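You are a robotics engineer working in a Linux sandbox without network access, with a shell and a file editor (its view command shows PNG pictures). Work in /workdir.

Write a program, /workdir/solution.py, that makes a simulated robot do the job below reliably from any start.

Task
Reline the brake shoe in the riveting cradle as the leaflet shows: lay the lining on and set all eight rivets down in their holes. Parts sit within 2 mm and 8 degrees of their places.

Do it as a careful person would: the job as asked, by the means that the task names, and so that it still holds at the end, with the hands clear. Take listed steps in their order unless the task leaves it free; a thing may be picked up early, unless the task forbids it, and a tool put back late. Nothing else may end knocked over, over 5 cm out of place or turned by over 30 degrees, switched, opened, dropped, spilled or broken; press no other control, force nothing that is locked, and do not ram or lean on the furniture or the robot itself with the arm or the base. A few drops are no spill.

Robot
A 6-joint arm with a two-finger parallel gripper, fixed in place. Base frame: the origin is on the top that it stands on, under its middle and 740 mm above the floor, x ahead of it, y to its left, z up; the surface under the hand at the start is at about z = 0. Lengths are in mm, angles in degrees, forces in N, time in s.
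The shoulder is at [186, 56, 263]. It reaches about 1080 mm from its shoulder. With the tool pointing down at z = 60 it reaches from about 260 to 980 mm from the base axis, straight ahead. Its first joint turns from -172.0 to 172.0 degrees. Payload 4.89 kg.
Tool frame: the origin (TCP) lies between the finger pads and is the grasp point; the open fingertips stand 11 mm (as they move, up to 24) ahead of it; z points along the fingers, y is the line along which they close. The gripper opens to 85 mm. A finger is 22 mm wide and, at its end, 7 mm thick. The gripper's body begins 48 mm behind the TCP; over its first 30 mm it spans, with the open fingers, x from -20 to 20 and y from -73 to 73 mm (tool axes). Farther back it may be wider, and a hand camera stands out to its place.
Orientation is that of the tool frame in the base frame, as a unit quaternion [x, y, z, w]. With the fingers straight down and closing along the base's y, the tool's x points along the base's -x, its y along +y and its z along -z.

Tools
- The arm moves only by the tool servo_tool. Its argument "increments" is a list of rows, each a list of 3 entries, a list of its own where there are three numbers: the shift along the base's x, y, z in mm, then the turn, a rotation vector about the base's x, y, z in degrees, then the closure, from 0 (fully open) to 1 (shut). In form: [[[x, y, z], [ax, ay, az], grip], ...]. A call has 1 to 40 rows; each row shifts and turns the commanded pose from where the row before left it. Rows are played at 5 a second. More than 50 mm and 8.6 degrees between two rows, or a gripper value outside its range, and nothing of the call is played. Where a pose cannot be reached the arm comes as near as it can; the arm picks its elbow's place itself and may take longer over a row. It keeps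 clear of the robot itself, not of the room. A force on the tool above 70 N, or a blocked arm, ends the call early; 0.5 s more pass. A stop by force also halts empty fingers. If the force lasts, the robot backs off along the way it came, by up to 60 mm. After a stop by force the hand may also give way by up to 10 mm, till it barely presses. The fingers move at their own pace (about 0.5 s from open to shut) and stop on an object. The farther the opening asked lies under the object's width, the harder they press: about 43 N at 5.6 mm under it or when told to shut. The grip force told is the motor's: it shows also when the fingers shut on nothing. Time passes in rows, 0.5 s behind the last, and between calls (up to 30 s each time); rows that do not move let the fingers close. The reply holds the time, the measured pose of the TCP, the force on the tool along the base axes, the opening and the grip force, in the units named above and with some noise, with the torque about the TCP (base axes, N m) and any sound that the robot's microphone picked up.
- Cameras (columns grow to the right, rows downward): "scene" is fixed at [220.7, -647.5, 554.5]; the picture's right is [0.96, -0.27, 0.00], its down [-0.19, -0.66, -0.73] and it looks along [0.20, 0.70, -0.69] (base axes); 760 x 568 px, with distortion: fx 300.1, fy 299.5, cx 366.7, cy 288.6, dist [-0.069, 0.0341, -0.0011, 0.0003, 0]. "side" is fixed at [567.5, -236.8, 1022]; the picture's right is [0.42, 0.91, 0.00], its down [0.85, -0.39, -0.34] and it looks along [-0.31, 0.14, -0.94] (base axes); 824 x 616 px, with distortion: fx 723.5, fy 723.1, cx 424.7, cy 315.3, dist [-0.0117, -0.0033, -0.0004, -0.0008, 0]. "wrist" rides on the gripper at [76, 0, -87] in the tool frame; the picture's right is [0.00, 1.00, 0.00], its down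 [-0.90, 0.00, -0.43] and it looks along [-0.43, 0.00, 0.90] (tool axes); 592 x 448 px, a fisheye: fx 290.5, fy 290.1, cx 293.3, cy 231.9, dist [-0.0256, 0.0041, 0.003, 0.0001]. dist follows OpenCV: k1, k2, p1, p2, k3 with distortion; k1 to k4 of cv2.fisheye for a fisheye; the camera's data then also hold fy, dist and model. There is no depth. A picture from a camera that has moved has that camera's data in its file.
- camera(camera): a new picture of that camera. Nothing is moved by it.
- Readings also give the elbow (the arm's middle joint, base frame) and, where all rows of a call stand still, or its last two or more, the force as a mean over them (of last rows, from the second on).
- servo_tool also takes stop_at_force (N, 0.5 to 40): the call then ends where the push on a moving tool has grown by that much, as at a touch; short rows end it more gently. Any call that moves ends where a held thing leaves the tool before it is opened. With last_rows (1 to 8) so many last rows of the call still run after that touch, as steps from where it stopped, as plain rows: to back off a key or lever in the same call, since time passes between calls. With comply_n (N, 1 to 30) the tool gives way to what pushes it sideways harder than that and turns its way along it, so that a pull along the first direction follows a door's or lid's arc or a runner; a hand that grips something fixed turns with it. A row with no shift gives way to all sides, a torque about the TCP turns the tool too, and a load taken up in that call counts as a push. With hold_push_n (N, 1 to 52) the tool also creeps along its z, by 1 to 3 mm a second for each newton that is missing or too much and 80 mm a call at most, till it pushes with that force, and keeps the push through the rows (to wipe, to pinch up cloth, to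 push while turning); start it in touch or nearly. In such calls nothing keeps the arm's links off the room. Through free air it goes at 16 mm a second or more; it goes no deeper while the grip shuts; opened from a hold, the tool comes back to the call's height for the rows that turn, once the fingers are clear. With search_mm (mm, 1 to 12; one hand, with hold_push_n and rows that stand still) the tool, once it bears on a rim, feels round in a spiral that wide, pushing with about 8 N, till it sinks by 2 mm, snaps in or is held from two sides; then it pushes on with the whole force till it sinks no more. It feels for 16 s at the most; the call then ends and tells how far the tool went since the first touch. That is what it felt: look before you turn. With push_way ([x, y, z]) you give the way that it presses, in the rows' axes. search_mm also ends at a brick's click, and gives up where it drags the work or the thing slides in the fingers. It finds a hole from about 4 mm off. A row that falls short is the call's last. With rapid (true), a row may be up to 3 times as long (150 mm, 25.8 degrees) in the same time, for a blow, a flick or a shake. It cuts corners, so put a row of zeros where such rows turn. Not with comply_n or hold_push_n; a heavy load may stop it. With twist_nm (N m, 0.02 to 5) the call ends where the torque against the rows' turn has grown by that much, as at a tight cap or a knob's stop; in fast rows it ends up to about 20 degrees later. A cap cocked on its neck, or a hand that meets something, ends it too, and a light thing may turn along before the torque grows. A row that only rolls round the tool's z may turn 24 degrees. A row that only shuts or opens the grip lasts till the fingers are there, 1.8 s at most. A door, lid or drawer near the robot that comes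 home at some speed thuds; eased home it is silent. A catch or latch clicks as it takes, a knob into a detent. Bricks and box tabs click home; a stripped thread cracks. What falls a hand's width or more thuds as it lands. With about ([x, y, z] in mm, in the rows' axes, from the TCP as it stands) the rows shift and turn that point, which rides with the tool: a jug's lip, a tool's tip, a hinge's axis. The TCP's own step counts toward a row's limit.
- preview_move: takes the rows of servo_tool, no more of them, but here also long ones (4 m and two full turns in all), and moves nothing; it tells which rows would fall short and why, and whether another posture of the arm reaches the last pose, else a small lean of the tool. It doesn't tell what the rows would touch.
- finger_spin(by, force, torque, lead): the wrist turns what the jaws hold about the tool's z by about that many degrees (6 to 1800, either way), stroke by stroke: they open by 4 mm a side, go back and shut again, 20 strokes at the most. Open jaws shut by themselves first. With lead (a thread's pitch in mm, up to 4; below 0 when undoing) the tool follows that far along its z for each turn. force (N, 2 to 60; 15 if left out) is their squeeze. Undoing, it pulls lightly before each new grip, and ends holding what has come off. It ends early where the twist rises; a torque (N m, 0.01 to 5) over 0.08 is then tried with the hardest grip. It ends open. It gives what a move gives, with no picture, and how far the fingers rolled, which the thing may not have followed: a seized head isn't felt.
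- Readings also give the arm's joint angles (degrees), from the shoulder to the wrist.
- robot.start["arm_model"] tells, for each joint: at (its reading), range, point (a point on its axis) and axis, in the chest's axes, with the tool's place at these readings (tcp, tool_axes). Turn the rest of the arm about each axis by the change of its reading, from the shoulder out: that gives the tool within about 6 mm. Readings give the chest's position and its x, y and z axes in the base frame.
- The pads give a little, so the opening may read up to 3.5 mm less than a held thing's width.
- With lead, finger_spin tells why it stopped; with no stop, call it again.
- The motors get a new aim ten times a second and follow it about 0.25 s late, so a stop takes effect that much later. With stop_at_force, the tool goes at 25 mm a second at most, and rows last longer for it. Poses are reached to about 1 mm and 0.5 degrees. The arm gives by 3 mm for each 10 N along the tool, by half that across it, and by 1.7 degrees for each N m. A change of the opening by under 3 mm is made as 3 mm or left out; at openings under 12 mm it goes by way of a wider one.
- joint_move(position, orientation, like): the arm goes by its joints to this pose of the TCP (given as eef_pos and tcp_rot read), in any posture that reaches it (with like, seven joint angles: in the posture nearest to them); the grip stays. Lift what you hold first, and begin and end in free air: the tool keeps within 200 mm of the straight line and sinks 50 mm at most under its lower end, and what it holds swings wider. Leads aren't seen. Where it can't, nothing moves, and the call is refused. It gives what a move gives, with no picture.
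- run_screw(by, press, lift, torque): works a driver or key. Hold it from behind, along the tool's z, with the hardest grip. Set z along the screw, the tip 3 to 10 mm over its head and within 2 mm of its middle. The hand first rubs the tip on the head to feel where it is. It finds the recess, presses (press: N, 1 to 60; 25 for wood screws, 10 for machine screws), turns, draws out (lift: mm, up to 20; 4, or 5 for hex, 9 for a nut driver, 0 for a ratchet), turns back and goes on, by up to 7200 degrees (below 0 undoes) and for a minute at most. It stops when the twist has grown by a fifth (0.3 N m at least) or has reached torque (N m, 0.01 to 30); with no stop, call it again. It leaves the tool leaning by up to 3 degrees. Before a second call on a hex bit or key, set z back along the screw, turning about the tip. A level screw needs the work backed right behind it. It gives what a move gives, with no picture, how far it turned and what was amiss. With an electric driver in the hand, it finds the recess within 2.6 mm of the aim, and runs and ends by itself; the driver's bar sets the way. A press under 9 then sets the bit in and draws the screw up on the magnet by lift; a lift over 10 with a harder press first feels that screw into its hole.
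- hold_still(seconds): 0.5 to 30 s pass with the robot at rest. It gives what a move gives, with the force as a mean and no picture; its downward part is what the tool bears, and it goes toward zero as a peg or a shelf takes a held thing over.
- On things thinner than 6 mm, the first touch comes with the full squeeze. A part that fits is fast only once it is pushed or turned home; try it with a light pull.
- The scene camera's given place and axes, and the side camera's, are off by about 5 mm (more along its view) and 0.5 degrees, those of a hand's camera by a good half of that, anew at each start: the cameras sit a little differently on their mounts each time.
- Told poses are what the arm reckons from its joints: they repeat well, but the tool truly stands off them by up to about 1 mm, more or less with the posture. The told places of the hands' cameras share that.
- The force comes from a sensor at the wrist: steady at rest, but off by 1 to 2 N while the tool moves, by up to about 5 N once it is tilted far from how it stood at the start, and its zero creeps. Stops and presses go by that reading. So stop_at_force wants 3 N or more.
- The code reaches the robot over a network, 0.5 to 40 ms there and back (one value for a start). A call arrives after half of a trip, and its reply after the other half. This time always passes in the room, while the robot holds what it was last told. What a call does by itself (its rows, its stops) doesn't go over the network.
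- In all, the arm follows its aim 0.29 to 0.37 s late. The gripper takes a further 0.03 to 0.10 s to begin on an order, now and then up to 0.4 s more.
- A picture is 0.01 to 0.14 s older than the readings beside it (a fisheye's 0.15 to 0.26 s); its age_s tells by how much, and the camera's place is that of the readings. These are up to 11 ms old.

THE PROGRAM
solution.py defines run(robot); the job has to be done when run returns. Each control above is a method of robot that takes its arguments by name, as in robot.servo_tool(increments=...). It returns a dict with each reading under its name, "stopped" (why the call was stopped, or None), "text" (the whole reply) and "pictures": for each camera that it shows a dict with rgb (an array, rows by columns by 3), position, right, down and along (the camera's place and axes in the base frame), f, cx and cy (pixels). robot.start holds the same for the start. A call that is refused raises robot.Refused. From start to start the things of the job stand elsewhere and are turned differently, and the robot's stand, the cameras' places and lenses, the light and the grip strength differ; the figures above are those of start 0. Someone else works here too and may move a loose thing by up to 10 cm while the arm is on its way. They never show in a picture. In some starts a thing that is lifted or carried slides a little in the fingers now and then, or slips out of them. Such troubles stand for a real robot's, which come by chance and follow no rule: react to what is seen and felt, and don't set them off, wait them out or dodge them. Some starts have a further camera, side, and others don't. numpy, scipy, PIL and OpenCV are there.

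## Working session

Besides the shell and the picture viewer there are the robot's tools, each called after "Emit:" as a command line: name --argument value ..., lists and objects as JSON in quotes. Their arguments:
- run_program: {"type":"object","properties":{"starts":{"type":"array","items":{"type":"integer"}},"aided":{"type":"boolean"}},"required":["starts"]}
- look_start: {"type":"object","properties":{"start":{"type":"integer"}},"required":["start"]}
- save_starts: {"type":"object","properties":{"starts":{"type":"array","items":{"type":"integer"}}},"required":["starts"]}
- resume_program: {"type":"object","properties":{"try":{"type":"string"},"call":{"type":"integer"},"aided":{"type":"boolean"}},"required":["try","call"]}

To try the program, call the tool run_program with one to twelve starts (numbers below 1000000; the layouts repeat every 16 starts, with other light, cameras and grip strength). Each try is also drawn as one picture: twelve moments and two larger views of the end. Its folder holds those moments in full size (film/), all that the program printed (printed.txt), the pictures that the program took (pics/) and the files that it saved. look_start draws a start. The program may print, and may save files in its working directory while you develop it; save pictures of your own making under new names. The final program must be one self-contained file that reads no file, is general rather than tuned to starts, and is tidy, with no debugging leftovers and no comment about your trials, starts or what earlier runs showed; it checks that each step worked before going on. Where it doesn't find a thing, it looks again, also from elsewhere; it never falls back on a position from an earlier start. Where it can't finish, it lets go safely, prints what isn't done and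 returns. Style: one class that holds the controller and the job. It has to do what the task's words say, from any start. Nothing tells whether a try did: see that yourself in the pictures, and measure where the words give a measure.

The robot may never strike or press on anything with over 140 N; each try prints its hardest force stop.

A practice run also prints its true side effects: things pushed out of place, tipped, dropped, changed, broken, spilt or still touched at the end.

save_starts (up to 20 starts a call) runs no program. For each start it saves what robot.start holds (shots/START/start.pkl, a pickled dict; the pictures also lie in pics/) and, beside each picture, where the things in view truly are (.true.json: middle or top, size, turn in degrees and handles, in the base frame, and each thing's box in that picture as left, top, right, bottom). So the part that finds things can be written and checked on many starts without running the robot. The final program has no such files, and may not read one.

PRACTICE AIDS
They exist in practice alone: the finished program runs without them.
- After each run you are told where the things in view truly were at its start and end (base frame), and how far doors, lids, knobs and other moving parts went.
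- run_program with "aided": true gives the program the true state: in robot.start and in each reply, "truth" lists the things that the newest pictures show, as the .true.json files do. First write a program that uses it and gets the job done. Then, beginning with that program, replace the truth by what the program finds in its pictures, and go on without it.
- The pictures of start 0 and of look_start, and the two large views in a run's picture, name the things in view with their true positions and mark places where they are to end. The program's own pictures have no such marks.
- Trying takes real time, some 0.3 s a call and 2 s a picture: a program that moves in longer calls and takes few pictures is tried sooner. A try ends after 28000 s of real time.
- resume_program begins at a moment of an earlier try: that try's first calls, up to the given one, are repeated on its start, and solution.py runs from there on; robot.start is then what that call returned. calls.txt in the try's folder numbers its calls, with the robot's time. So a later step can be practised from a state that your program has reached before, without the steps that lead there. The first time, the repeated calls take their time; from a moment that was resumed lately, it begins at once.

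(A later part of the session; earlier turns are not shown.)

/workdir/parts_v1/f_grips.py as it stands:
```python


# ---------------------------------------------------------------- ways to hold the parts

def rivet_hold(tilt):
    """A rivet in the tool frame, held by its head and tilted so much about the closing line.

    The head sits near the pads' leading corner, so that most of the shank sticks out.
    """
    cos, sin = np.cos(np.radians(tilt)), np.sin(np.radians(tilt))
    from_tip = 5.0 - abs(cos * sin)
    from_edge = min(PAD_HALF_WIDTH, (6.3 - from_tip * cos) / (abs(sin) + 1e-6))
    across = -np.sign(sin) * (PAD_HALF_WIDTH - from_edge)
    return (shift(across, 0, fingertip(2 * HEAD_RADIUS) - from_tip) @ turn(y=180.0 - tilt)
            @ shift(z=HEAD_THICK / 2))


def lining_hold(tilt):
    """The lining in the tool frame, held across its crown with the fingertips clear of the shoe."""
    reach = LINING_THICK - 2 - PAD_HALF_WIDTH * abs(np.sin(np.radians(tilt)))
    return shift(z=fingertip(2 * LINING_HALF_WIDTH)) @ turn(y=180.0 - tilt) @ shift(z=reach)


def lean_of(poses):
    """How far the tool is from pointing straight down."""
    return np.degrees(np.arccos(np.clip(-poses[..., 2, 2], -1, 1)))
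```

```bash
cd /workdir && ls && wc -l parts/*.py && cat parts/a_head.py
```

```text
__pycache__
build.sh
data.py
debug_tail.py
dev.py
ed.py
exp
fake.py
fit0.py
geo.py
kin.py
lib.py
mont.py
mounts.pkl
mounts2.pkl
parts
parts_v1
pics
prev.pkl
runs
rv.py
shots
solution.py
start0
t1.py
t2.py
t3.py
t4.py
t_bundle.py
t_close.py
t_dims.py
t_locate.py
t_prof.py
t_riv.py
t_seat.py
v
x0.npy
zoom.py
  244 parts/a_head.py
   88 parts/b_view.py
  166 parts/c_fit.py
  136 parts/d_models.py
  191 parts/e_rivets.py
   39 parts/f_grips.py
  193 parts/m_motion.py
  179 parts/n_look.py
  358 parts/o_job.py
 1594 total
"""Reline a brake shoe: lay the lining on the shoe, then set the four inner and four outer rivets.

Lengths are in mm, angles in degrees, forces in N. A pose is a 4 x 4 matrix in the base frame.
The frames of the cradle and the lining have x along the arch and their origin at its crown;
a rivet's frame has its origin on top of the head and z pointing away from the shank.
"""
from contextlib import suppress
from copy import copy
from dataclasses import dataclass
from functools import cache, partial
from itertools import cycle, pairwise, product

import cv2
import numpy as np
from scipy import ndimage
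from scipy.optimize import least_squares
from scipy.spatial.transform import Rotation

# The parts.
SHOE_RADIUS, SHOE_CROWN, SHOE_HALF_WIDTH, SHOE_BORE = 165.0, 98.0, 29.0, 4.3
LINING_RADIUS, LINING_THICK, LINING_HALF_WIDTH, LINING_HALF_ARC = 176.0, 11.0, 28.0, 32.3
LINING_RISE, COUNTERBORE = 40.0, 8.4
HOLES = [(angle, side) for angle in (-9.0, 9.0, -27.1, 27.1) for side in (-15.8, 15.8)]
HEAD_RADIUS, HEAD_THICK, SHANK_RADIUS, RIVET_LENGTH = 8.0, 3.0, 4.0, 21.0
LYING_TILT, LYING_HEIGHT, SEAT_DEPTH = 77.5, 8.4, 4.4
BOARD_TOP, RIVET_BOARD_HALF, LINING_BOARD_HALF = 12.0, (100.0, 100.0), (110.0, 100.0)
BUSH_RADIUS, BUSH_TOP = 13.0, 20.0
BUSHES = [(x, y) for x in (-69, -23, 23, 69) for y in (-41, 5)]
CRADLE_BASE = (125.0, 55.0, 15.0)
CHEEK, END_STOP = ((72.0, 108.0), (29.0, 39.0), 85.5), ((94.5, 108.0), 81.0)
LEAFLET_HALF, LEAFLET_LEAN = (210.0, 153.0), 30.0

# The robot.
FULL_OPENING, PAD_HALF_WIDTH = 85.0, 11.0
SHOULDER = np.array([60.0, 0.0, 263.0])
UPPER_ARM, FOREARM, ARM_OFFSET, WRIST_LINK, HAND_LENGTH = 425.0, 392.0, 134.0, 100.0, 242.0
JOINT_LOW = np.array([-165.0, -90.0, 10.0, -60.0, -165.0, -170.0])
JOINT_HIGH = np.array([165.0, 105.0, 158.0, 225.0, 165.0, 170.0])
WRIST_FLIP = np.array([[-40.0, -8.0, 128.0, 120.0, 90.0], [-40.0, 8.0, 120.0, -52.0, -90.0]])
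POST = np.array([-88.0, -170.0])
UNKNOWN_HEIGHT = 280.0
UP = np.array([0.0, 0.0, 1.0])

# The pictures.
LENS_RADIUS, EDGE_SLOPE = 305.0, 6.0
CLEAR_RIVET, LEAST_RIVET = 0.75, 0.35
BEST_SIGHT = np.array([-0.2, 0.0, 0.98])

# The handling.
LINING_OPENING, PICK_OPENING, RELEASE_OPENING, SET_DEPTH = 74.0, 28.0, 22.0, 15.0
PECKS = 1.7 * np.array([(0, 0), (1, 0), (-1, 0), (0, 1), (0, -1), (1, 1), (-1, -1), (1, -1), (-1, 1)])


class Trouble(Exception):
    """A step could not be done."""


# ---------------------------------------------------------------- geometry

def shift(x=0.0, y=0.0, z=0.0):
    pose = np.eye(4)
    pose[:3, 3] = x, y, z
    return pose


def turn(x=0.0, y=0.0, z=0.0):
    """The pose that turns by this rotation vector."""
    pose = np.eye(4)
    pose[:3, :3] = cv2.Rodrigues(np.radians([x, y, z]))[0]
    return pose


def nudge(six):
    return shift(*six[:3]) @ turn(*six[3:6])


def inverse(pose):
    return np.linalg.inv(pose)


def carry(pose, points):
    """Points of a frame (or of several frames) in the frame's parent."""
    points = np.asarray(points, float)
    if pose.ndim == 2:
        return points @ pose[:3, :3].T + pose[:3, 3]
    return points @ pose[:, :3, :3].swapaxes(1, 2) + pose[:, None, :3, 3]


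def unit(vectors):
    return vectors / (np.linalg.norm(vectors, axis=-1, keepdims=True) + 1e-12)


def heading(vector):
    return float(np.degrees(np.arctan2(vector[1], vector[0])))


def wrap(angle, period=360.0):
    return (angle + period / 2) % period - period / 2


def difference(start, end):
    """The shift and the rotation vector, in the parent's axes, from one pose to another."""
    spin = Rotation.from_matrix(end[:3, :3] @ start[:3, :3].T).as_rotvec(degrees=True)
    return end[:3, 3] - start[:3, 3], spin


def between(start, end, step=10.0, step_angle=4.0):
    """Poses on the straight way from start to end, without start."""
    move, spin = difference(start, end)
    count = int(max(1, np.ceil(np.linalg.norm(move) / step),
                    np.ceil(np.linalg.norm(spin) / step_angle)))
    part = np.arange(1, count + 1)[:, None] / count
    poses = np.tile(start, (count, 1, 1))
    poses[:, :3, :3] = Rotation.from_rotvec(part * spin, degrees=True).as_matrix() @ start[:3, :3]
    poses[:, :3, 3] += part * move
    return poses


def hand_pose(point, yaw, lean=0.0):
    """Fingers down; the camera stands out towards -x at yaw 0, and a lean raises it."""
    return shift(*point) @ turn(z=yaw) @ turn(y=180.0 + lean)


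def on_arch(radius, angle, side=0.0):
    """The frame on an arch's surface at this angle from its crown, z pointing outward."""
    return shift(z=-radius) @ turn(y=angle) @ shift(y=side, z=radius)


def solid(pose, half, rounding=0.0):
    """An obstacle: a box, its upright edges pushed out and rounded by so much."""
    return inverse(pose), np.array(half, float), rounding


def solid_distance(points, obstacle):
    to_local, half, rounding = obstacle
    over = np.abs(carry(to_local, points)) - half
    flat = (np.hypot(np.maximum(over[..., 0], 0), np.maximum(over[..., 1], 0))
            + np.minimum(over[..., :2].max(-1), 0) - rounding)
    return (np.hypot(np.maximum(flat, 0), np.maximum(over[..., 2], 0))
            + np.minimum(np.maximum(flat, over[..., 2]), 0))


# ---------------------------------------------------------------- the arm's build

def fingertip(opening):
    """How far the fingertips stand ahead of the TCP."""
    return float(np.sqrt(57.5 ** 2 - (opening / 2 - 5.6) ** 2) - 33.0)


def hand_spheres(opening):
    """Fingers, links, body and camera as spheres (x, y, z, radius) in the tool frame."""
    gap, tip = opening / 2, fingertip(opening)
    half = [(x, y, z, 0) for x in (-11, 0, 11) for y in (gap, gap + 7.5) for z in (tip, tip - 10)]
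    half += [(x, gap + 13, tip - back, 1) for x in (-9, 9) for back in (13, 25, 37)]
    links = ((gap + 8, tip - 45), (gap + 26, tip - 51), (gap / 2 + 42, tip / 2 - 60),
             (58, -68), (50, -85))
    half += [(x, y, z, 10) for x in (-10, 10) for y, z in links]
    middle = [(0, 0, -70, 24), (52, 0, -105, 14), (83, 0, -100, 32), (0, 0, -242, 55)]
    middle += [(0, 0, z, 43) for z in (-95, -125, -160, -200)]
    return np.array(half + [(x, -y, z, r) for x, y, z, r in half] + middle, float)


def arm_axes(first_joint):
    """The direction in which the arm reaches out, and its shoulder's axis."""
    cos, sin = np.cos(first_joint), np.sin(first_joint)
    return np.stack([cos, sin, 0 * cos], -1), np.stack([-sin, cos, 0 * cos], -1)


def joints_of(poses, flipped):
    """Joint angles for these tool poses; a flipped wrist lets the hand come nearer the robot."""
    side = -1 if flipped else 1
    along = poses[:, :3, 2]
    wrist = poses[:, :3, 3] - HAND_LENGTH * along - SHOULDER
    reach = np.maximum(np.hypot(wrist[:, 0], wrist[:, 1]), ARM_OFFSET)
    first = np.arctan2(wrist[:, 1], wrist[:, 0]) - np.arcsin(ARM_OFFSET / reach)
    outward, axis = arm_axes(first)
    link = side * unit(np.cross(along, axis))
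    end = wrist - WRIST_LINK * link
    out, height = (end * outward).sum(1), end[:, 2]
    elbow = np.arccos(np.clip((out ** 2 + height ** 2 - UPPER_ARM ** 2 - FOREARM ** 2)
                              / (2 * UPPER_ARM * FOREARM), -1, 1))
    second = np.arctan2(out, height) - np.arctan2(FOREARM * np.sin(elbow),
                                                  UPPER_ARM + FOREARM * np.cos(elbow))
    fourth = second + elbow + np.arctan2(link[:, 2], (link * outward).sum(1))
    fourth = (fourth + np.pi / 2) % (2 * np.pi) - np.pi / 2
    fifth = side * np.arccos(np.clip((along * axis).sum(1), -1, 1))
    sixth = np.arctan2((poses[:, :3, 1] * link).sum(1), -(poses[:, :3, 0] * link).sum(1))
    return np.degrees(np.stack([first, second, elbow, fourth, fifth, sixth], 1))


def arm_of(joints):
    """Tool poses, and the places of the elbow and wrist housings, for these joint angles."""
    first, second, elbow, fourth, fifth, sixth = np.radians(joints).T[..., None]
    outward, axis = arm_axes(first[:, 0])
    knee = SHOULDER + UPPER_ARM * (np.sin(second) * outward + np.cos(second) * UP)
    end = knee + FOREARM * (np.sin(second + elbow) * outward + np.cos(second + elbow) * UP)
    pitch = fourth - second - elbow
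    link = np.cos(pitch) * outward + np.sin(pitch) * UP
    along = np.cos(fifth) * axis + np.sin(fifth) * np.cross(axis, link)
    across = np.cross(link, along)
    poses = np.tile(np.eye(4), (len(joints), 1, 1))
    poses[:, :3, 0] = np.sin(sixth) * across - np.cos(sixth) * link
    poses[:, :3, 1] = np.cos(sixth) * across + np.sin(sixth) * link
    poses[:, :3, 2] = along
    poses[:, :3, 3] = end + ARM_OFFSET * axis + WRIST_LINK * link + HAND_LENGTH * along
    elbows = np.stack([knee + offset * axis for offset in (0, 70, 140)], 1)
    wrists = np.stack([end + offset * axis for offset in (0, 67, 134)], 1)
    return poses, elbows, wrists, axis


def body_room(joints, spheres):
    """For each posture, the room (in mm, roughly) left to the joints' ends and the robot's body."""
    poses, elbows, _, axis = arm_of(joints)
    points = carry(poses, spheres[:, :3])
    offset = points - SHOULDER
    along = (offset * axis[:, None]).sum(-1)
    radial = np.linalg.norm(offset - along[..., None] * axis[:, None], axis=-1)
    housing = np.hypot(np.maximum(along - 205, 0), np.maximum(radial - 62, 0)) - 27
    column = np.hypot(offset[..., 0], offset[..., 1]) - 88
    plate = solid_distance(points, solid(shift(10, -40, 85), (140, 170, 15))) - 5
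    bulk = np.where(spheres[:, 3] > 20, spheres[:, 3] - 12, spheres[:, 3])
    hand = np.minimum(np.minimum(housing, column) - bulk, plate - spheres[:, 3]).min(1)
    post = np.linalg.norm(elbows[..., :2] - POST, axis=-1).min(1) - 110
    ends = 5 * np.minimum(joints - JOINT_LOW, JOINT_HIGH - joints).min(1)
    return np.minimum(np.minimum(hand, post), ends)


def sweep(start, end, fineness=1):
    """Postures on the joints' straight way from start to end, none too far for a row."""
    steps = [difference(*pair) for pair in pairwise(arm_of(np.linspace(start, end, 11))[0])]
    need = max(max(np.linalg.norm(move) / 38, np.linalg.norm(spin) / 7.2) for move, spin in steps)
    return np.linspace(start, end, int(10 * need * fineness) + 2)[1:]


def perches(joints):
    """A posture itself, and postures above it through which the arm can leave or approach it."""
    pose, flipped = arm_of(joints[None])[0][0], joints[4] < 0
    way = unit(pose[:2, 3] - SHOULDER[:2])
    raised = [shift(*out * way, up) @ pose for up, out in ((45, 0), (90, 0), (90, 30))]
    upright = [hand_pose((*(SHOULDER[:2] + reach * way), height), 0.0) for height, reach in (
        (110, 330), (170, 300), (210, 330), (260, 330), (200, 380), (330, 350), (380, 420))]
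    postures = joints_of(np.array(raised + upright), flipped)
    postures[len(raised):, 5] = joints[5]
    return [tuple(posture) for posture in (joints, *postures)]
```

```bash
cd /workdir && cat parts/b_view.py parts/c_fit.py parts/d_models.py
```

```text
# ---------------------------------------------------------------- pictures

def camera_pose(picture):
    """Where the camera is said to be: x to the right, y down and z along its view."""
    pose = shift(*picture["position"])
    axes = np.array([picture["right"], picture["down"], picture["along"]], float).T
    pose[:3, :3] = Rotation.from_matrix(axes).as_matrix()
    return pose


class View:
    """A picture of the hand's fisheye camera, with the hand's pose and the camera's mount."""

    def __init__(self, picture, hand, mount, opening):
        self.hand, self.mount, self.opening = hand, mount, opening
        self.focal = np.array([picture["f"], picture["fy"]])
        self.centre = np.array([picture["cx"], picture["cy"]])
        self.bend = np.r_[picture["dist"][3::-1], 1.0]
        rgb = picture["rgb"].astype(np.float32)
        self.colour = cv2.GaussianBlur(np.sqrt(255 * rgb), (0, 0), 0.7)
        dx, dy = np.gradient(self.colour, axis=(1, 0))
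        self.tensor = np.stack([(a * b).sum(2) for a, b in ((dx, dx), (dx, dy), (dy, dy))], 2)
        red, green, blue = np.log(cv2.GaussianBlur(rgb, (0, 0), 0.9) + 6).transpose(2, 0, 1)
        self.layers = {"blue": blue, "red": red - green, "wood": red - blue + green / 2,
                       "paper": 3 * blue - 2 * red, "green": green, "yellow": green - blue,
                       "brass": self.brass(green, blue)}
        self.lens = self.lens_mask(rgb.shape[:2])
        self.remount(mount)

    def remount(self, mount):
        self.mount = mount
        self.free = self.lens * (1 - self.hand_mask(self.lens.shape))

    @property
    def camera(self):
        return self.hand @ self.mount

    def project(self, points):
        local = carry(inverse(self.camera), points)
        radius = np.hypot(local[..., 0], local[..., 1]) + 1e-9
        angle = np.minimum(np.arctan2(radius, local[..., 2]), 1.5)
        bent = angle * np.polyval(self.bend, angle ** 2)
        return local[..., :2] * (bent / radius)[..., None] * self.focal + self.centre

    def brass(self, green, blue):
        """From 0 to 1 on spots that are yellower than the wood around them, or glare white."""
        def ground(layer):
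            return cv2.medianBlur(np.clip(layer * 200, 0, 255).astype(np.uint8), size) / 200
        size = 2 * int(3 * HEAD_RADIUS * self.focal[0] / max(self.camera[2, 3] - 20, 130)) + 1
        yellow = green - blue
        gold = (yellow - np.maximum(ground(yellow), 0.22) - 0.04) / 0.2
        glare = np.minimum((blue - 4.4 - ground(blue - 4.4)) / 0.25, (0.28 - yellow) / 0.1)
        glare = 0.7 * np.minimum(glare, 1) * (green > 5.35) * (ground(yellow) > 0.12)
        return np.clip(np.maximum(gold, glare), 0, 1).astype(np.float32)

    def lens_mask(self, shape):
        rows, columns = np.indices(shape)
        mask = np.hypot(columns - self.centre[0], rows - self.centre[1]) < LENS_RADIUS
        mask[:3], mask[-3:], mask[:, :3], mask[:, -3:] = False, False, False, False
        return mask.astype(np.float32)

    def hand_mask(self, shape):
        mask = np.zeros(shape, np.float32)
        gap, tip = self.opening / 2, fingertip(self.opening)
        for side in (-1, 1):
            pad = [(x, gap + y, tip - z) for x in (-11, 11) for y in (-0.5, 8) for z in (0, 39)]
            back = [(x, gap + y, tip - z) for x in (-9, 9) for y in (0, 14) for z in (12, 39)]
            links = [(x, y, z) for x in (-20, 20) for y, z in (
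                (gap, tip - 39), (gap + 30, tip - 42), (gap / 2 + 54, tip / 2 - 58), (8, -55))]
            body = [(x, y, z) for x in (-20, 24) for y in (0, 70) for z in (-48, -75)]
            for part in (pad, back, links, body):
                pixels = self.project(carry(self.hand, np.array(part) * (1, side, 1)))
                cv2.fillConvexPoly(mask, cv2.convexHull(pixels.round().astype(np.int32)), 1)
        return cv2.dilate(mask, np.ones((5, 5)))

    @staticmethod
    def sample(image, pixels):
        """The image's values at pixels given in any shape; zero outside it."""
        count, depth = pixels.size // 2, image.shape[2:]
        table = np.zeros((count // 256 + 1, 256, 2), np.float32)
        table.reshape(-1)[:pixels.size] = pixels.ravel()
        values = cv2.remap(image, table, None, cv2.INTER_LINEAR)
        return values.reshape(-1, *depth)[:count].reshape(pixels.shape[:-1] + depth)

    def sees(self, points):
        return self.sample(self.free, self.project(points)) > 0.5


# ---------------------------------------------------------------- outlines and their fitting
# An outline is a function of the eye's place that gives the visible edges' points and directions.

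def curve(points, facing):
    """Edge elements (point, direction, normal of the face that they bound) along a polyline."""
    points = np.asarray(points, float)
    middles, ways = (points[1:] + points[:-1]) / 2, unit(points[1:] - points[:-1])
    return np.stack([middles, ways, np.broadcast_to(facing, middles.shape)], 1)


def segment(start, end, facing=UP, step=4.0):
    count = int(max(2, np.linalg.norm(np.subtract(end, start)) / step))
    return curve(np.linspace(start, end, count + 1), facing)


def ring(radius, height=0.0, count=24):
    angles = np.linspace(0, 2 * np.pi, count + 1)
    return np.stack([radius * np.cos(angles), radius * np.sin(angles), 0 * angles + height], 1)


def mirrored(curves):
    """The curves and their mirror images in x and in y."""
    elements = np.concatenate(curves)
    return [elements * (x, y, 1) for x in (-1, 1) for y in (-1, 1)]


def rigid_outline(curves, slant=0.3):
    points, ways, facing = np.concatenate(curves).swapaxes(0, 1)

    def outline(eye):
        shown = (unit(eye - points) * facing).sum(1) > slant
        return points[shown], ways[shown]
    return outline


def edge_pixels(view, outline, poses):
    """For poses that lie close together: the edges' pixels and their normals there."""
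    points, ways = outline(carry(inverse(poses[0]), view.camera[:3, 3]))
    pixels = view.project(carry(poses, points))
    along = unit(view.project(carry(poses, points + 0.2 * ways)) - pixels)
    return pixels, along[..., ::-1] * (1, -1)


def edge_strength(view, pixels, normals):
    """How clearly the picture has an edge of this direction there, from 0 to 1."""
    xx, xy, yy = np.moveaxis(view.sample(view.tensor, pixels), -1, 0)
    across = xx * normals[..., 0] ** 2 + yy * normals[..., 1] ** 2 + 2 * xy * normals.prod(-1)
    excess = np.sqrt(np.abs(across)) - np.sqrt(np.abs(xx + yy - across))
    return np.tanh(np.maximum(excess, 0) / EDGE_SLOPE)


def nearest_edges(view, pixels, normals, reach):
    """The way to the best edge along each normal, and that edge's slope."""
    steps = np.arange(-reach - 1, reach + 1.1, 0.5)
    profile = view.sample(view.colour, pixels[:, None] + normals[:, None] * steps[:, None])
    slope = np.linalg.norm(profile[:, 2:] - profile[:, :-2], axis=2)
    before, here, after, steps = slope[:, :-2], slope[:, 1:-1], slope[:, 2:], steps[2:-2]
    peaks = here * ((here >= before) & (here > after))
    best = np.arange(len(pixels)), (np.sqrt(peaks) * np.exp(-(steps / reach) ** 2)).argmax(1)
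    fine = (before - after)[best] / np.minimum((before - 2 * here + after)[best], -1e-6)
    return steps[best[1]] + 0.25 * np.clip(fine, -1, 1), peaks[best]


def best_nudge(sights, pose, spans, step):
    """The pose whose outlines match best, on a grid of shifts along and turns about its axes."""
    axes = [step * np.array(sorted(range(-int(span / step), int(span / step) + 1), key=abs))
            for span in spans]
    turns = [turn(*spin) for spin in product(*axes[3:])]
    poses = np.array([pose @ shift(*move) @ spin for move in product(*axes[:3]) for spin in turns])
    scores = np.zeros(len(poses))
    for view, outline in sights:
        pixels, normals = edge_pixels(view, outline, poses)
        scores += (edge_strength(view, pixels, normals) * view.sample(view.free, pixels)).sum(1)
    return poses[scores.argmax()]


def fit(sights, pose, spread, reaches=(4, 3, 2, 1.5, 1.5)):
    """Move a model till its outlines lie on the edges of the views; sights pairs the two.

    spread tells how far the pose may be off along and about its own axes. Gives the pose and
    the share of the visible outline that lies on an edge.
    """
    spread = np.array(spread, float)
    change, support = np.zeros(6), 0.0
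    for reach in reaches:
        poses = np.array([pose @ nudge(spread * change + 0.01 * step)
                          for step in np.vstack([np.zeros(6), np.eye(6)])])
        slopes, offsets, strengths = [], [], []
        for view, outline in sights:
            pixels, normals = edge_pixels(view, outline, poses)
            shown = view.sample(view.free, pixels[0]) > 0.5
            pixels, normals = pixels[:, shown], normals[0, shown]
            slopes.append(((pixels[1:] - pixels[0]) * normals).sum(2).T * spread / 0.01)
            offset, strength = nearest_edges(view, pixels[0], normals, reach)
            offsets.append(offset)
            strengths.append(np.tanh(strength / EDGE_SLOPE))
        slopes, offsets, strengths = map(np.concatenate, (slopes, offsets, strengths))
        if len(offsets) < 8:
            return pose, 0.0
        step = np.zeros(6)
        for _ in range(6):
            weights = strengths / (1 + ((slopes @ step - offsets) / (reach / 3)) ** 2)
            weighted = slopes.T * weights
            step = np.linalg.solve(weighted @ slopes + np.eye(6), weighted @ offsets - change)
        change += step
        support = float(np.mean(strengths * (np.abs(slopes @ step - offsets) < 0.8)))
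    return pose @ nudge(spread * change), support


def top_down(views, layer, grid, height):
    """A layer of the views as seen from above on a level plane; NaN where none sees it."""
    points = np.dstack([grid, np.full(grid.shape[:2], height)])
    total, weights = np.zeros((2, *grid.shape[:2]))
    for view in views:
        pixels = view.project(points)
        steepness = unit(view.camera[:3, 3] - points)[..., 2]
        weight = (view.sample(view.free, pixels) > 0.99) * steepness ** 6
        total += weight * view.sample(view.layers[layer], pixels)
        weights += weight
    return total / np.where(weights > 0.01, weights, np.nan)


def border(curves, gap):
    """Pairs of places to the left and to the right of curves that lie flat."""
    points, ways, _ = np.concatenate(curves).swapaxes(0, 1)
    left = gap * np.cross(UP, ways)
    return np.stack([points + left, points - left], 1)[..., :2]


def rectangle(half_length, half_width, height=0.0, step=4.0):
    corners = [(x * half_length, y * half_width, height)
               for x, y in ((1, 1), (-1, 1), (-1, -1), (1, -1), (1, 1))]
    return [segment(start, end, UP, step) for start, end in zip(corners, corners[1:])]


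def locate(views, pattern, centre, reach, period=180, taken=(), cell=4.0):
    """Search the bench for a pattern; gives its level pose and how well it matches, up to 1.

    Each part of a pattern is (layer, height, pairs of places, by how much the first is higher).
    Places near the taken poses are passed over.
    """
    margin = int(max(np.linalg.norm(part[2], axis=-1).max() for part in pattern) / cell) + 2
    inner = int(reach / cell)
    steps = cell * np.arange(-inner - margin, inner + margin + 1)
    grid = np.dstack(np.meshgrid(steps, steps, indexing="ij")) + centre[:2]
    maps = [(top_down(views, layer, grid, height) / contrast).astype(np.float32)
            for layer, height, _, contrast in pattern]
    size, best = 2 * inner + 1, (np.eye(4), -1.0)
    places = grid[margin:-margin, margin:-margin]
    vacant = np.prod([np.linalg.norm(places - pose[:2, 3], axis=2) > 150 for pose in taken], 0)
    for yaw in range(0, period, 3):
        scores = []
        for image, (_, _, pairs, _) in zip(maps, pattern):
            cells = (pairs @ turn(z=yaw)[:2, :2].T / cell).round().astype(int) + margin
            total = np.zeros((size, size), np.float32)
            for (a, b), (c, d) in cells:
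                contrast = image[a:a + size, b:b + size] - image[c:c + size, d:d + size]
                total += cv2.patchNaNs(np.clip(contrast, -1, 1), 0)
            scores.append(total / len(cells))
        score = np.mean(scores, 0) * vacant
        row, column = np.unravel_index(score.argmax(), score.shape)
        if score[row, column] > best[1]:
            best = shift(*places[row, column]) @ turn(z=yaw), score[row, column]
    return best


# ---------------------------------------------------------------- what the things look like

def arch_curves(radius, bore, half_width, half_arc):
    """The rims of the eight holes and the two long edges of an arch."""
    curves = []
    for angle, side in HOLES:
        rim, place = ring(bore), on_arch(radius, angle, side)
        rim[:, 2] = -rim[:, 0] ** 2 / (2 * radius)
        curves.append(curve(carry(place, rim), place[:3, 2]))
    for side in (-half_width, half_width):
        places = np.array([on_arch(radius, angle, side)
                           for angle in np.linspace(-half_arc, half_arc, 33)])
        curves.append(curve(places[:, :3, 3], places[1:, :3, 2]))
    return curves


def lining_outline():
    curves = arch_curves(LINING_RADIUS, COUNTERBORE, LINING_HALF_WIDTH, LINING_HALF_ARC)
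    for angle in (-LINING_HALF_ARC, LINING_HALF_ARC):
        ends = [on_arch(LINING_RADIUS, angle, side * LINING_HALF_WIDTH) for side in (-1, 1)]
        curves.append(segment(ends[0][:3, 3], ends[1][:3, 3], ends[0][:3, 2]))
    return rigid_outline(curves, 0.45)


def cradle_outline(bare):
    """The tops of the cradle's guides and, while it is bare, the shoe."""
    (start, end), (inner, outer), top = CHEEK
    cheek, stop = top - SHOE_CROWN, END_STOP[1] - SHOE_CROWN
    curves = mirrored([segment((start, outer, cheek), (end, outer, cheek), step=2),
                       segment((end, 0, stop), (end, inner, stop), step=2)])
    if bare:
        curves += arch_curves(SHOE_RADIUS, SHOE_BORE, SHOE_HALF_WIDTH, 24)
    return rigid_outline(curves, 0.45)


def pad_outline(opening):
    """The finger pads in the tool frame: their grey flanks and the far edges of their faces."""
    flank = [(11, 1.6, -2.7), (11, 6.9, -2.7), (11, 6.9, -37), (11, 1.6, -37), (11, 1.6, -2.7)]
    edges = [*zip(flank, flank[1:]), ((-10.3, 0, -5), (-10.3, 0, -33)), ((-7, 0, 0), (7, 0, 0))]
    tip = np.array([0, opening / 2, fingertip(opening)])
    curves = [segment(tip + start, tip + end, step=1.5) for start, end in edges]
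    return rigid_outline(curves + [elements * (1, -1, 1) for elements in curves], -2)


def rivet_outline(eye):
    """A rivet's silhouette; its rounded edges make it look a little slimmer than it is."""
    pieces = []
    for radius, height, outward in ((7.7, -0.5, 1), (7.6, -2.2, -1), (3.7, -20.2, -1)):
        elements = curve(ring(radius, height, int(4 * radius)), UP)
        wall_seen = elements[:, 0, :2] @ eye[:2] > radius ** 2
        pieces.append(elements[wall_seen != (outward * (eye[2] - height) > 0)])
    across = 3.7 * unit(np.cross(UP, eye))
    pieces += [segment(way - 3 * UP, way - 20 * UP, step=1.5) for way in (across, -across)]
    head, shank = np.concatenate(pieces[:2]), np.concatenate(pieces[2:])
    sight = unit(eye - shank[:, 0])
    for height in (0, -HEAD_THICK):
        passing = shank[:, 0] + sight * ((height - shank[:, 0, 2]) / (sight[:, 2] + 1e-9))[:, None]
        clear = np.hypot(passing[:, 0], passing[:, 1]) > HEAD_RADIUS
        shank, sight = shank[clear], sight[clear]
    return tuple(np.concatenate([head, shank]).swapaxes(0, 1)[:2])


def cradle_pattern():
    """A grey shoe between green guides, on a green base that stands on wood."""
    guides = [[(x * 75, y), (x * 102, y)] for x in (-1, 1) for y in (-20, -7, 7, 20)]
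    guides += [[(x * along, y * 15), (x * along, y * 34)]
               for x in (-1, 1) for y in (-1, 1) for along in (78, 88)]
    base = border(rectangle(*CRADLE_BASE[:2], step=25), 7)[:, ::-1]
    return [("red", 84, np.array(guides, float), 0.15), ("red", CRADLE_BASE[2], base, 0.25)]


def lining_pattern():
    """A grey strip on wood."""
    return [("wood", 42, border(rectangle(92, LINING_HALF_WIDTH, step=16), 10)[:, ::-1], 0.2)]


def board_pattern(half, bushes=()):
    """A pale board on the darker bench, with its brown bushes."""
    pattern = [("blue", BOARD_TOP, border(rectangle(*half, step=20), 6), 0.25)]
    if bushes:
        pairs = [[(x + 19 * a, y + 19 * b), (x + 6 * a, y + 6 * b)]
                 for x, y in bushes for a, b in ((1, 1), (-1, -1))]
        pattern.append(("blue", BUSH_TOP, np.array(pairs, float), 0.15))
    return pattern


def leaflet_pattern():
    """The white sheet's foot on the bench; the leaflet leans back towards +y."""
    half = LEAFLET_HALF[0]
    foot = [segment(start, end, step=step) for start, end, step in (
        ((-half, 24, 0), (-half, 4, 0), 4), ((-half, 0, 0), (half, 0, 0), 20),
        ((half, 4, 0), (half, 24, 0), 4))]
    return [("paper", 8, border(foot, 7), 0.8)]


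def arch_solids(crown, radius):
    """An arch as a row of boxes, one of them flat on each pair of holes."""
    return [solid(crown @ on_arch(radius, angle) @ shift(z=-20), (15, SHOE_HALF_WIDTH, 20))
            for angle in np.linspace(HOLES[4][0], HOLES[6][0], 7)]


def upright_solid(pose, x_range, y_range, top, rounding=0.0):
    """A box that stands on the bench, placed in the level frame of a pose."""
    low, high = np.array([x_range, y_range, (0, top)], float).T
    floor = shift(*pose[:2, 3]) @ turn(z=heading(pose[:3, 0]))
    return solid(floor @ shift(*(low + high) / 2), np.abs(high - low) / 2, rounding)


def cradle_solids(cradle):
    length, width, top = CRADLE_BASE
    solids = [upright_solid(cradle, (-length, length), (-width, width), top),
              upright_solid(cradle, (-95, 95), (-SHOE_HALF_WIDTH, SHOE_HALF_WIDTH), 65)]
    for end in (-1, 1):
        solids.append(upright_solid(cradle, np.multiply(end, END_STOP[0]), (-30, 30), END_STOP[1]))
        solids += [upright_solid(cradle, np.multiply(end, CHEEK[0]), np.multiply(side, CHEEK[1]),
                                 CHEEK[2]) for side in (-1, 1)]
    return solids + arch_solids(cradle, SHOE_RADIUS)


def board_solids(board, half, bushes=()):
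    return ([upright_solid(board, (-half[0], half[0]), (-half[1], half[1]), BOARD_TOP)]
            + [upright_solid(board, (x, x), (y, y), BUSH_TOP, BUSH_RADIUS) for x, y in bushes])


def leaflet_solids(leaflet):
    """The leaning sheet, and the unseen room behind it."""
    width, length = LEAFLET_HALF
    return [solid(leaflet @ turn(x=-LEAFLET_LEAN) @ shift(y=60, z=length), (width, 60, length)),
            upright_solid(leaflet, (-900, 900), (220, 600), 1500)]


def rivet_solids(pose):
    return [solid(pose @ shift(z=-HEAD_THICK / 2), (0, 0, HEAD_THICK / 2), HEAD_RADIUS),
            solid(pose @ shift(z=-RIVET_LENGTH / 2), (0, 0, RIVET_LENGTH / 2), SHANK_RADIUS)]
```

```bash
cd /workdir && cat parts/e_rivets.py parts/f_grips.py
```

```text
@dataclass(eq=False)
class Rivet:
    """A loose rivet: its pose, how clearly it was seen, and the hand's poses that missed it."""
    pose: np.ndarray
    score: float
    sure: bool = False
    misses: tuple = ()


def grid_of(pose, reach, cell):
    """The pose shifted over a level grid, the unshifted one first."""
    steps = sorted(np.arange(-reach, reach + cell / 2, cell), key=abs)
    poses = np.tile(pose, (len(steps) ** 2, 1, 1))
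    poses[:, :2, 3] += list(product(steps, steps))
    return poses


def rivet_match(views, poses):
    """How well the views show a rivet's silhouette with brass inside it, for each pose."""
    inside = np.vstack([ring(4.5, -1, 6)[1:], [(0, 0, -1), (0, 0, -8), (0, 0, -13)]])
    edges, brass = [], []
    for view in views:
        pixels, normals = edge_pixels(view, rivet_outline, poses)
        edges.append((edge_strength(view, pixels, normals) * view.sample(view.free, pixels)).mean(1))
        brass.append(view.sample(view.layers["brass"], view.project(carry(poses, inside))).mean(1))
    return np.mean(edges, 0) * np.sqrt((np.mean(brass, 0) + np.max(brass, 0)) / 2)


def best_views(views, point, count=4):
    """The views that see a point most steeply and closely."""
    def remoteness(view):
        way = view.camera[:3, 3] - point
        return np.linalg.norm(way) / unit(way)[2] ** 2
    around = point + ring(10, count=4)
    return sorted((view for view in views if view.sees(around).all()), key=remoteness)[:count]


def rivet_near(views, point, grounds, reach=7.5):
    """The rivet that rests near a point at one of these heights, and how well it matches."""
    views = best_views(views, point)
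    if not views:
        return None, 0.0
    standing, upside_down = shift(z=RIVET_LENGTH), turn(x=180)
    lying = [turn(z=yaw) @ shift(8, 0, LYING_HEIGHT) @ turn(y=LYING_TILT)
             for yaw in range(0, 360, 20)]
    results = []
    for rests in ([standing], [upside_down], lying):
        best, best_score = None, -1.0
        for rest, ground in product(rests, grounds):
            poses = grid_of(shift(*point[:2], ground) @ rest, reach, 1.5)
            scores = rivet_match(views, poses)
            if scores.max() > best_score:
                best, best_score = poses[scores.argmax()], scores.max()
        best = settle_rivet(views, best)
        results.append((best, rivet_match(views, best[None])[0]))
        if results[-1][1] > CLEAR_RIVET:
            break
    return max(results, key=lambda result: result[1])


def fit_rivet(views, pose, axes, spread):
    """Fit a rivet that may be off by the spread along and about the axes of another frame."""
    frame = axes.copy()
    frame[:3, 3] = carry(pose, (0, 0, -HEAD_THICK / 2))
    rest = inverse(frame) @ pose

    def outline(eye):
        points, ways = rivet_outline(carry(inverse(rest), eye))
        return carry(rest, points), ways @ rest[:3, :3].T
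    return fit([(view, outline) for view in views], frame, spread, (3, 2, 1.5))[0] @ rest


def settle_rivet(views, pose):
    """Fit a rivet that rests on something level."""
    return fit_rivet(views, pose, np.eye(4), (2, 2, 0, 0, 0, 0 if abs(pose[2, 2]) > 0.9 else 8))


def rivet_anyhow(views, point):
    """The rivet whose bulk is at a point, whichever way it leans, and how well it matches."""
    moves, found = np.array(list(product((0, -2, 2, -4, 4), repeat=3))), []
    for slant in range(0, 181, 20):
        for yaw in np.linspace(0, 360, 1 + int(17 * np.sin(np.radians(slant))), endpoint=False):
            poses = np.tile(turn(z=yaw) @ turn(y=slant) @ shift(z=5), (len(moves), 1, 1))
            poses[:, :3, 3] += point + moves
            scores = rivet_match(views, poses)
            found.append((scores.max(), poses[scores.argmax()]))
    poses = [fit_rivet(views, pose, pose, (2, 2, 2, 10, 10, 0))
             for _, pose in sorted(found, key=lambda result: -result[0])[:6]]
    return max(((pose, rivet_match(views, pose[None])[0]) for pose in poses),
               key=lambda result: result[1])


def brass_spots(views, centre, reach, cell=2.0):
    """Places on the bench where the views show a spot of brass."""
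    steps = np.arange(-reach, reach, cell)
    grid = np.dstack(np.meshgrid(steps, steps, indexing="ij")) + centre[:2]
    spots = np.zeros(grid.shape[:2])
    for height in (LYING_HEIGHT, RIVET_LENGTH, BOARD_TOP + RIVET_LENGTH):
        brass = np.nan_to_num(top_down(views, "brass", grid, height))
        spot = ndimage.gaussian_filter(brass, 3 / cell) - ndimage.gaussian_filter(brass, 10 / cell)
        np.maximum(spots, spot, out=spots)
    peaks = (spots > 0.17) & (spots == ndimage.maximum_filter(spots, int(14 / cell)))
    return [np.r_[place, BOARD_TOP] for place in grid[peaks]]


def brass_bulks(views, centre, reach, cell=2.5):
    """Points in the room at which at least two of the views show brass."""
    steps = np.arange(-reach, reach, cell)
    grid = np.stack(np.meshgrid(centre[0] + steps, centre[1] + steps, np.arange(0, 135, cell)), -1)
    brass = []
    for view in views:
        pixels = view.project(grid)
        brass.append(view.sample(view.layers["brass"], pixels) * view.sample(view.free, pixels))
    brass = np.sort(brass, 0)
    bulk = ndimage.gaussian_filter((brass[-2] + brass[-3:].min(0)) / 2, 3 / cell)
    peaks = (bulk > 0.3) & (bulk == ndimage.maximum_filter(bulk, int(14 / cell)))
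    return grid[peaks][np.argsort(-bulk[peaks])]


def without_rivet(views, pose):
    """Copies of the views in which the brass of this rivet is wiped out."""
    views = [copy(view) for view in views]
    for view in views:
        view.layers = {"brass": view.layers["brass"].copy()}
        hull = cv2.convexHull(edge_pixels(view, rivet_outline, pose[None])[0][0].astype(np.int32))
        cv2.fillConvexPoly(view.layers["brass"], hull, 0)
        cv2.polylines(view.layers["brass"], [hull], True, 0, 3)
    return views


def sift_rivets(views, found):
    """The true ones of these (pose, score), the clearest first; no brass serves two of them."""
    rivets = []
    for pose, _ in sorted(found, key=lambda result: -result[1]):
        seeing = [] if pose is None else best_views(views, pose[:3, 3])
        score = rivet_match(seeing, pose[None])[0] if seeing else 0.0
        if score > LEAST_RIVET:
            rivets.append(Rivet(pose, score))
            views = without_rivet(views, pose)
    return rivets


def held_rivet(view, expected):
    """The pose in the tool frame of a rivet between the pads, and how well it matches.

    A view can't tell a slide along its line of sight, so only slides across that are tried.
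    """
    head = carry(expected, (0, 0, -HEAD_THICK / 2))
    across = unit(np.cross((0, 1, 0), head - view.mount[:3, 3]) + (1, 0, 0))
    slides = sorted(np.arange(-10, 10.1, 0.5), key=abs)
    best, best_score = None, -1.0
    for tilt in (0, -6, 6, -12, 12, -20, 20, -30, 30):
        rest = shift(*head) @ turn(y=tilt) @ shift(*-head) @ expected
        poses = view.hand @ np.array([shift(*slide * across) @ rest for slide in slides])
        scores = rivet_match([view], poses) - np.abs(slides) / 100 - abs(tilt) / 300
        if scores.max() > best_score:
            best, best_score = poses[scores.argmax()], scores.max()
    axes = view.hand @ turn(y=-np.degrees(np.arcsin(across[2])))
    best = fit_rivet([view], best, axes, (1, 0.3, 0, 1.5, 3, 1.5))
    return inverse(view.hand) @ best, rivet_match([view], best[None])[0]


def hole_shows(view, hole):
    """What a slanting view shows in a hole: "seated", "empty" or "other"; None if it can't tell.

    A seated head lies below the lining's face, so that the hole's far wall shows beyond it.
    """
    eye = carry(inverse(hole), view.camera[:3, 3])
    slant = np.hypot(*eye[:2]) / max(eye[2], 1)
    if not 0.33 < slant < 1.2 or np.linalg.norm(eye) > 280:
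        return None
    sunk, far = np.array([SEAT_DEPTH * slant, 0, 0]), slice(8, 17)
    zones = (ring(3.5, 0, 8) + sunk / 2, ring(HEAD_RADIUS - 2)[far] + sunk,
             ring(HEAD_RADIUS + 0.1)[far] + sunk / 2, ring(COUNTERBORE + 2.3))
    pixels = [view.project(carry(hole @ turn(z=heading(eye)), zone)) for zone in zones]
    shown = [view.sample(view.free, zone) > 0.5 for zone in pixels]
    if np.mean(np.concatenate(shown[:3])) < 0.85 or shown[3].mean() < 0.5:
        return None
    colour = np.dstack([view.layers["yellow"], view.layers["green"]])
    middle, edge, wall, around = (view.sample(colour, zone[ok]) for zone, ok in zip(
        pixels, (shown[0], shown[1] & shown[2], shown[1] & shown[2], shown[3])))
    plain = np.median(around, 0)
    head = np.mean((middle[:, 0] > plain[0] + 0.3) | (middle[:, 1] > max(plain[1] + 0.1, 5.4)))
    sunken = np.mean((wall < edge - 0.17).any(1))
    beside = np.mean(around[:, 0] > plain[0] + 0.3)
    hole_shows.last = slant, head, sunken, beside
    if beside > 0.1:
        return "other"
    return "seated" if head > 0.85 and sunken > 0.5 else "empty" if head < 0.6 else "other"


# ---------------------------------------------------------------- ways to hold the parts

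@dataclass
class Held:
    """A part in the hand: its pose in the tool frame and its width between the pads."""
    pose: np.ndarray
    width: float

    def spheres(self):
        if self.width < 2 * LINING_HALF_WIDTH:
            return np.array([[*carry(self.pose, (0, 0, -17)), 6]])
        return np.array([[*carry(self.pose @ on_arch(LINING_RADIUS, angle, side), (0, 0, -6)), 10]
                         for angle in range(-30, 31, 6) for side in (-20, 20)])


def rivet_hold(tilt):
    """A rivet in the tool frame, held by its head and tilted so much about the closing line.

    The head sits near the pads' leading corner, so that most of the shank sticks out.
    """
    cos, sin = np.cos(np.radians(tilt)), np.sin(np.radians(tilt))
    from_tip = 4.5 - abs(cos * sin)
    from_edge = min(PAD_HALF_WIDTH, (5.6 - from_tip * cos) / (abs(sin) + 1e-6))
    across = -np.sign(sin) * (PAD_HALF_WIDTH - from_edge)
    return (shift(across, 0, fingertip(2 * HEAD_RADIUS) - from_tip) @ turn(y=180.0 - tilt)
            @ shift(z=HEAD_THICK / 2))


def lining_hold(tilt):
    """The lining in the tool frame, held across its crown with the fingertips clear of the shoe."""
    reach = LINING_THICK - 2 - PAD_HALF_WIDTH * abs(np.sin(np.radians(tilt)))
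    return shift(z=fingertip(2 * LINING_HALF_WIDTH)) @ turn(y=180.0 - tilt) @ shift(z=reach)


def lean_of(poses):
    """How far the tool is from pointing straight down."""
    return np.degrees(np.arccos(np.clip(-poses[..., 2, 2], -1, 1)))
```

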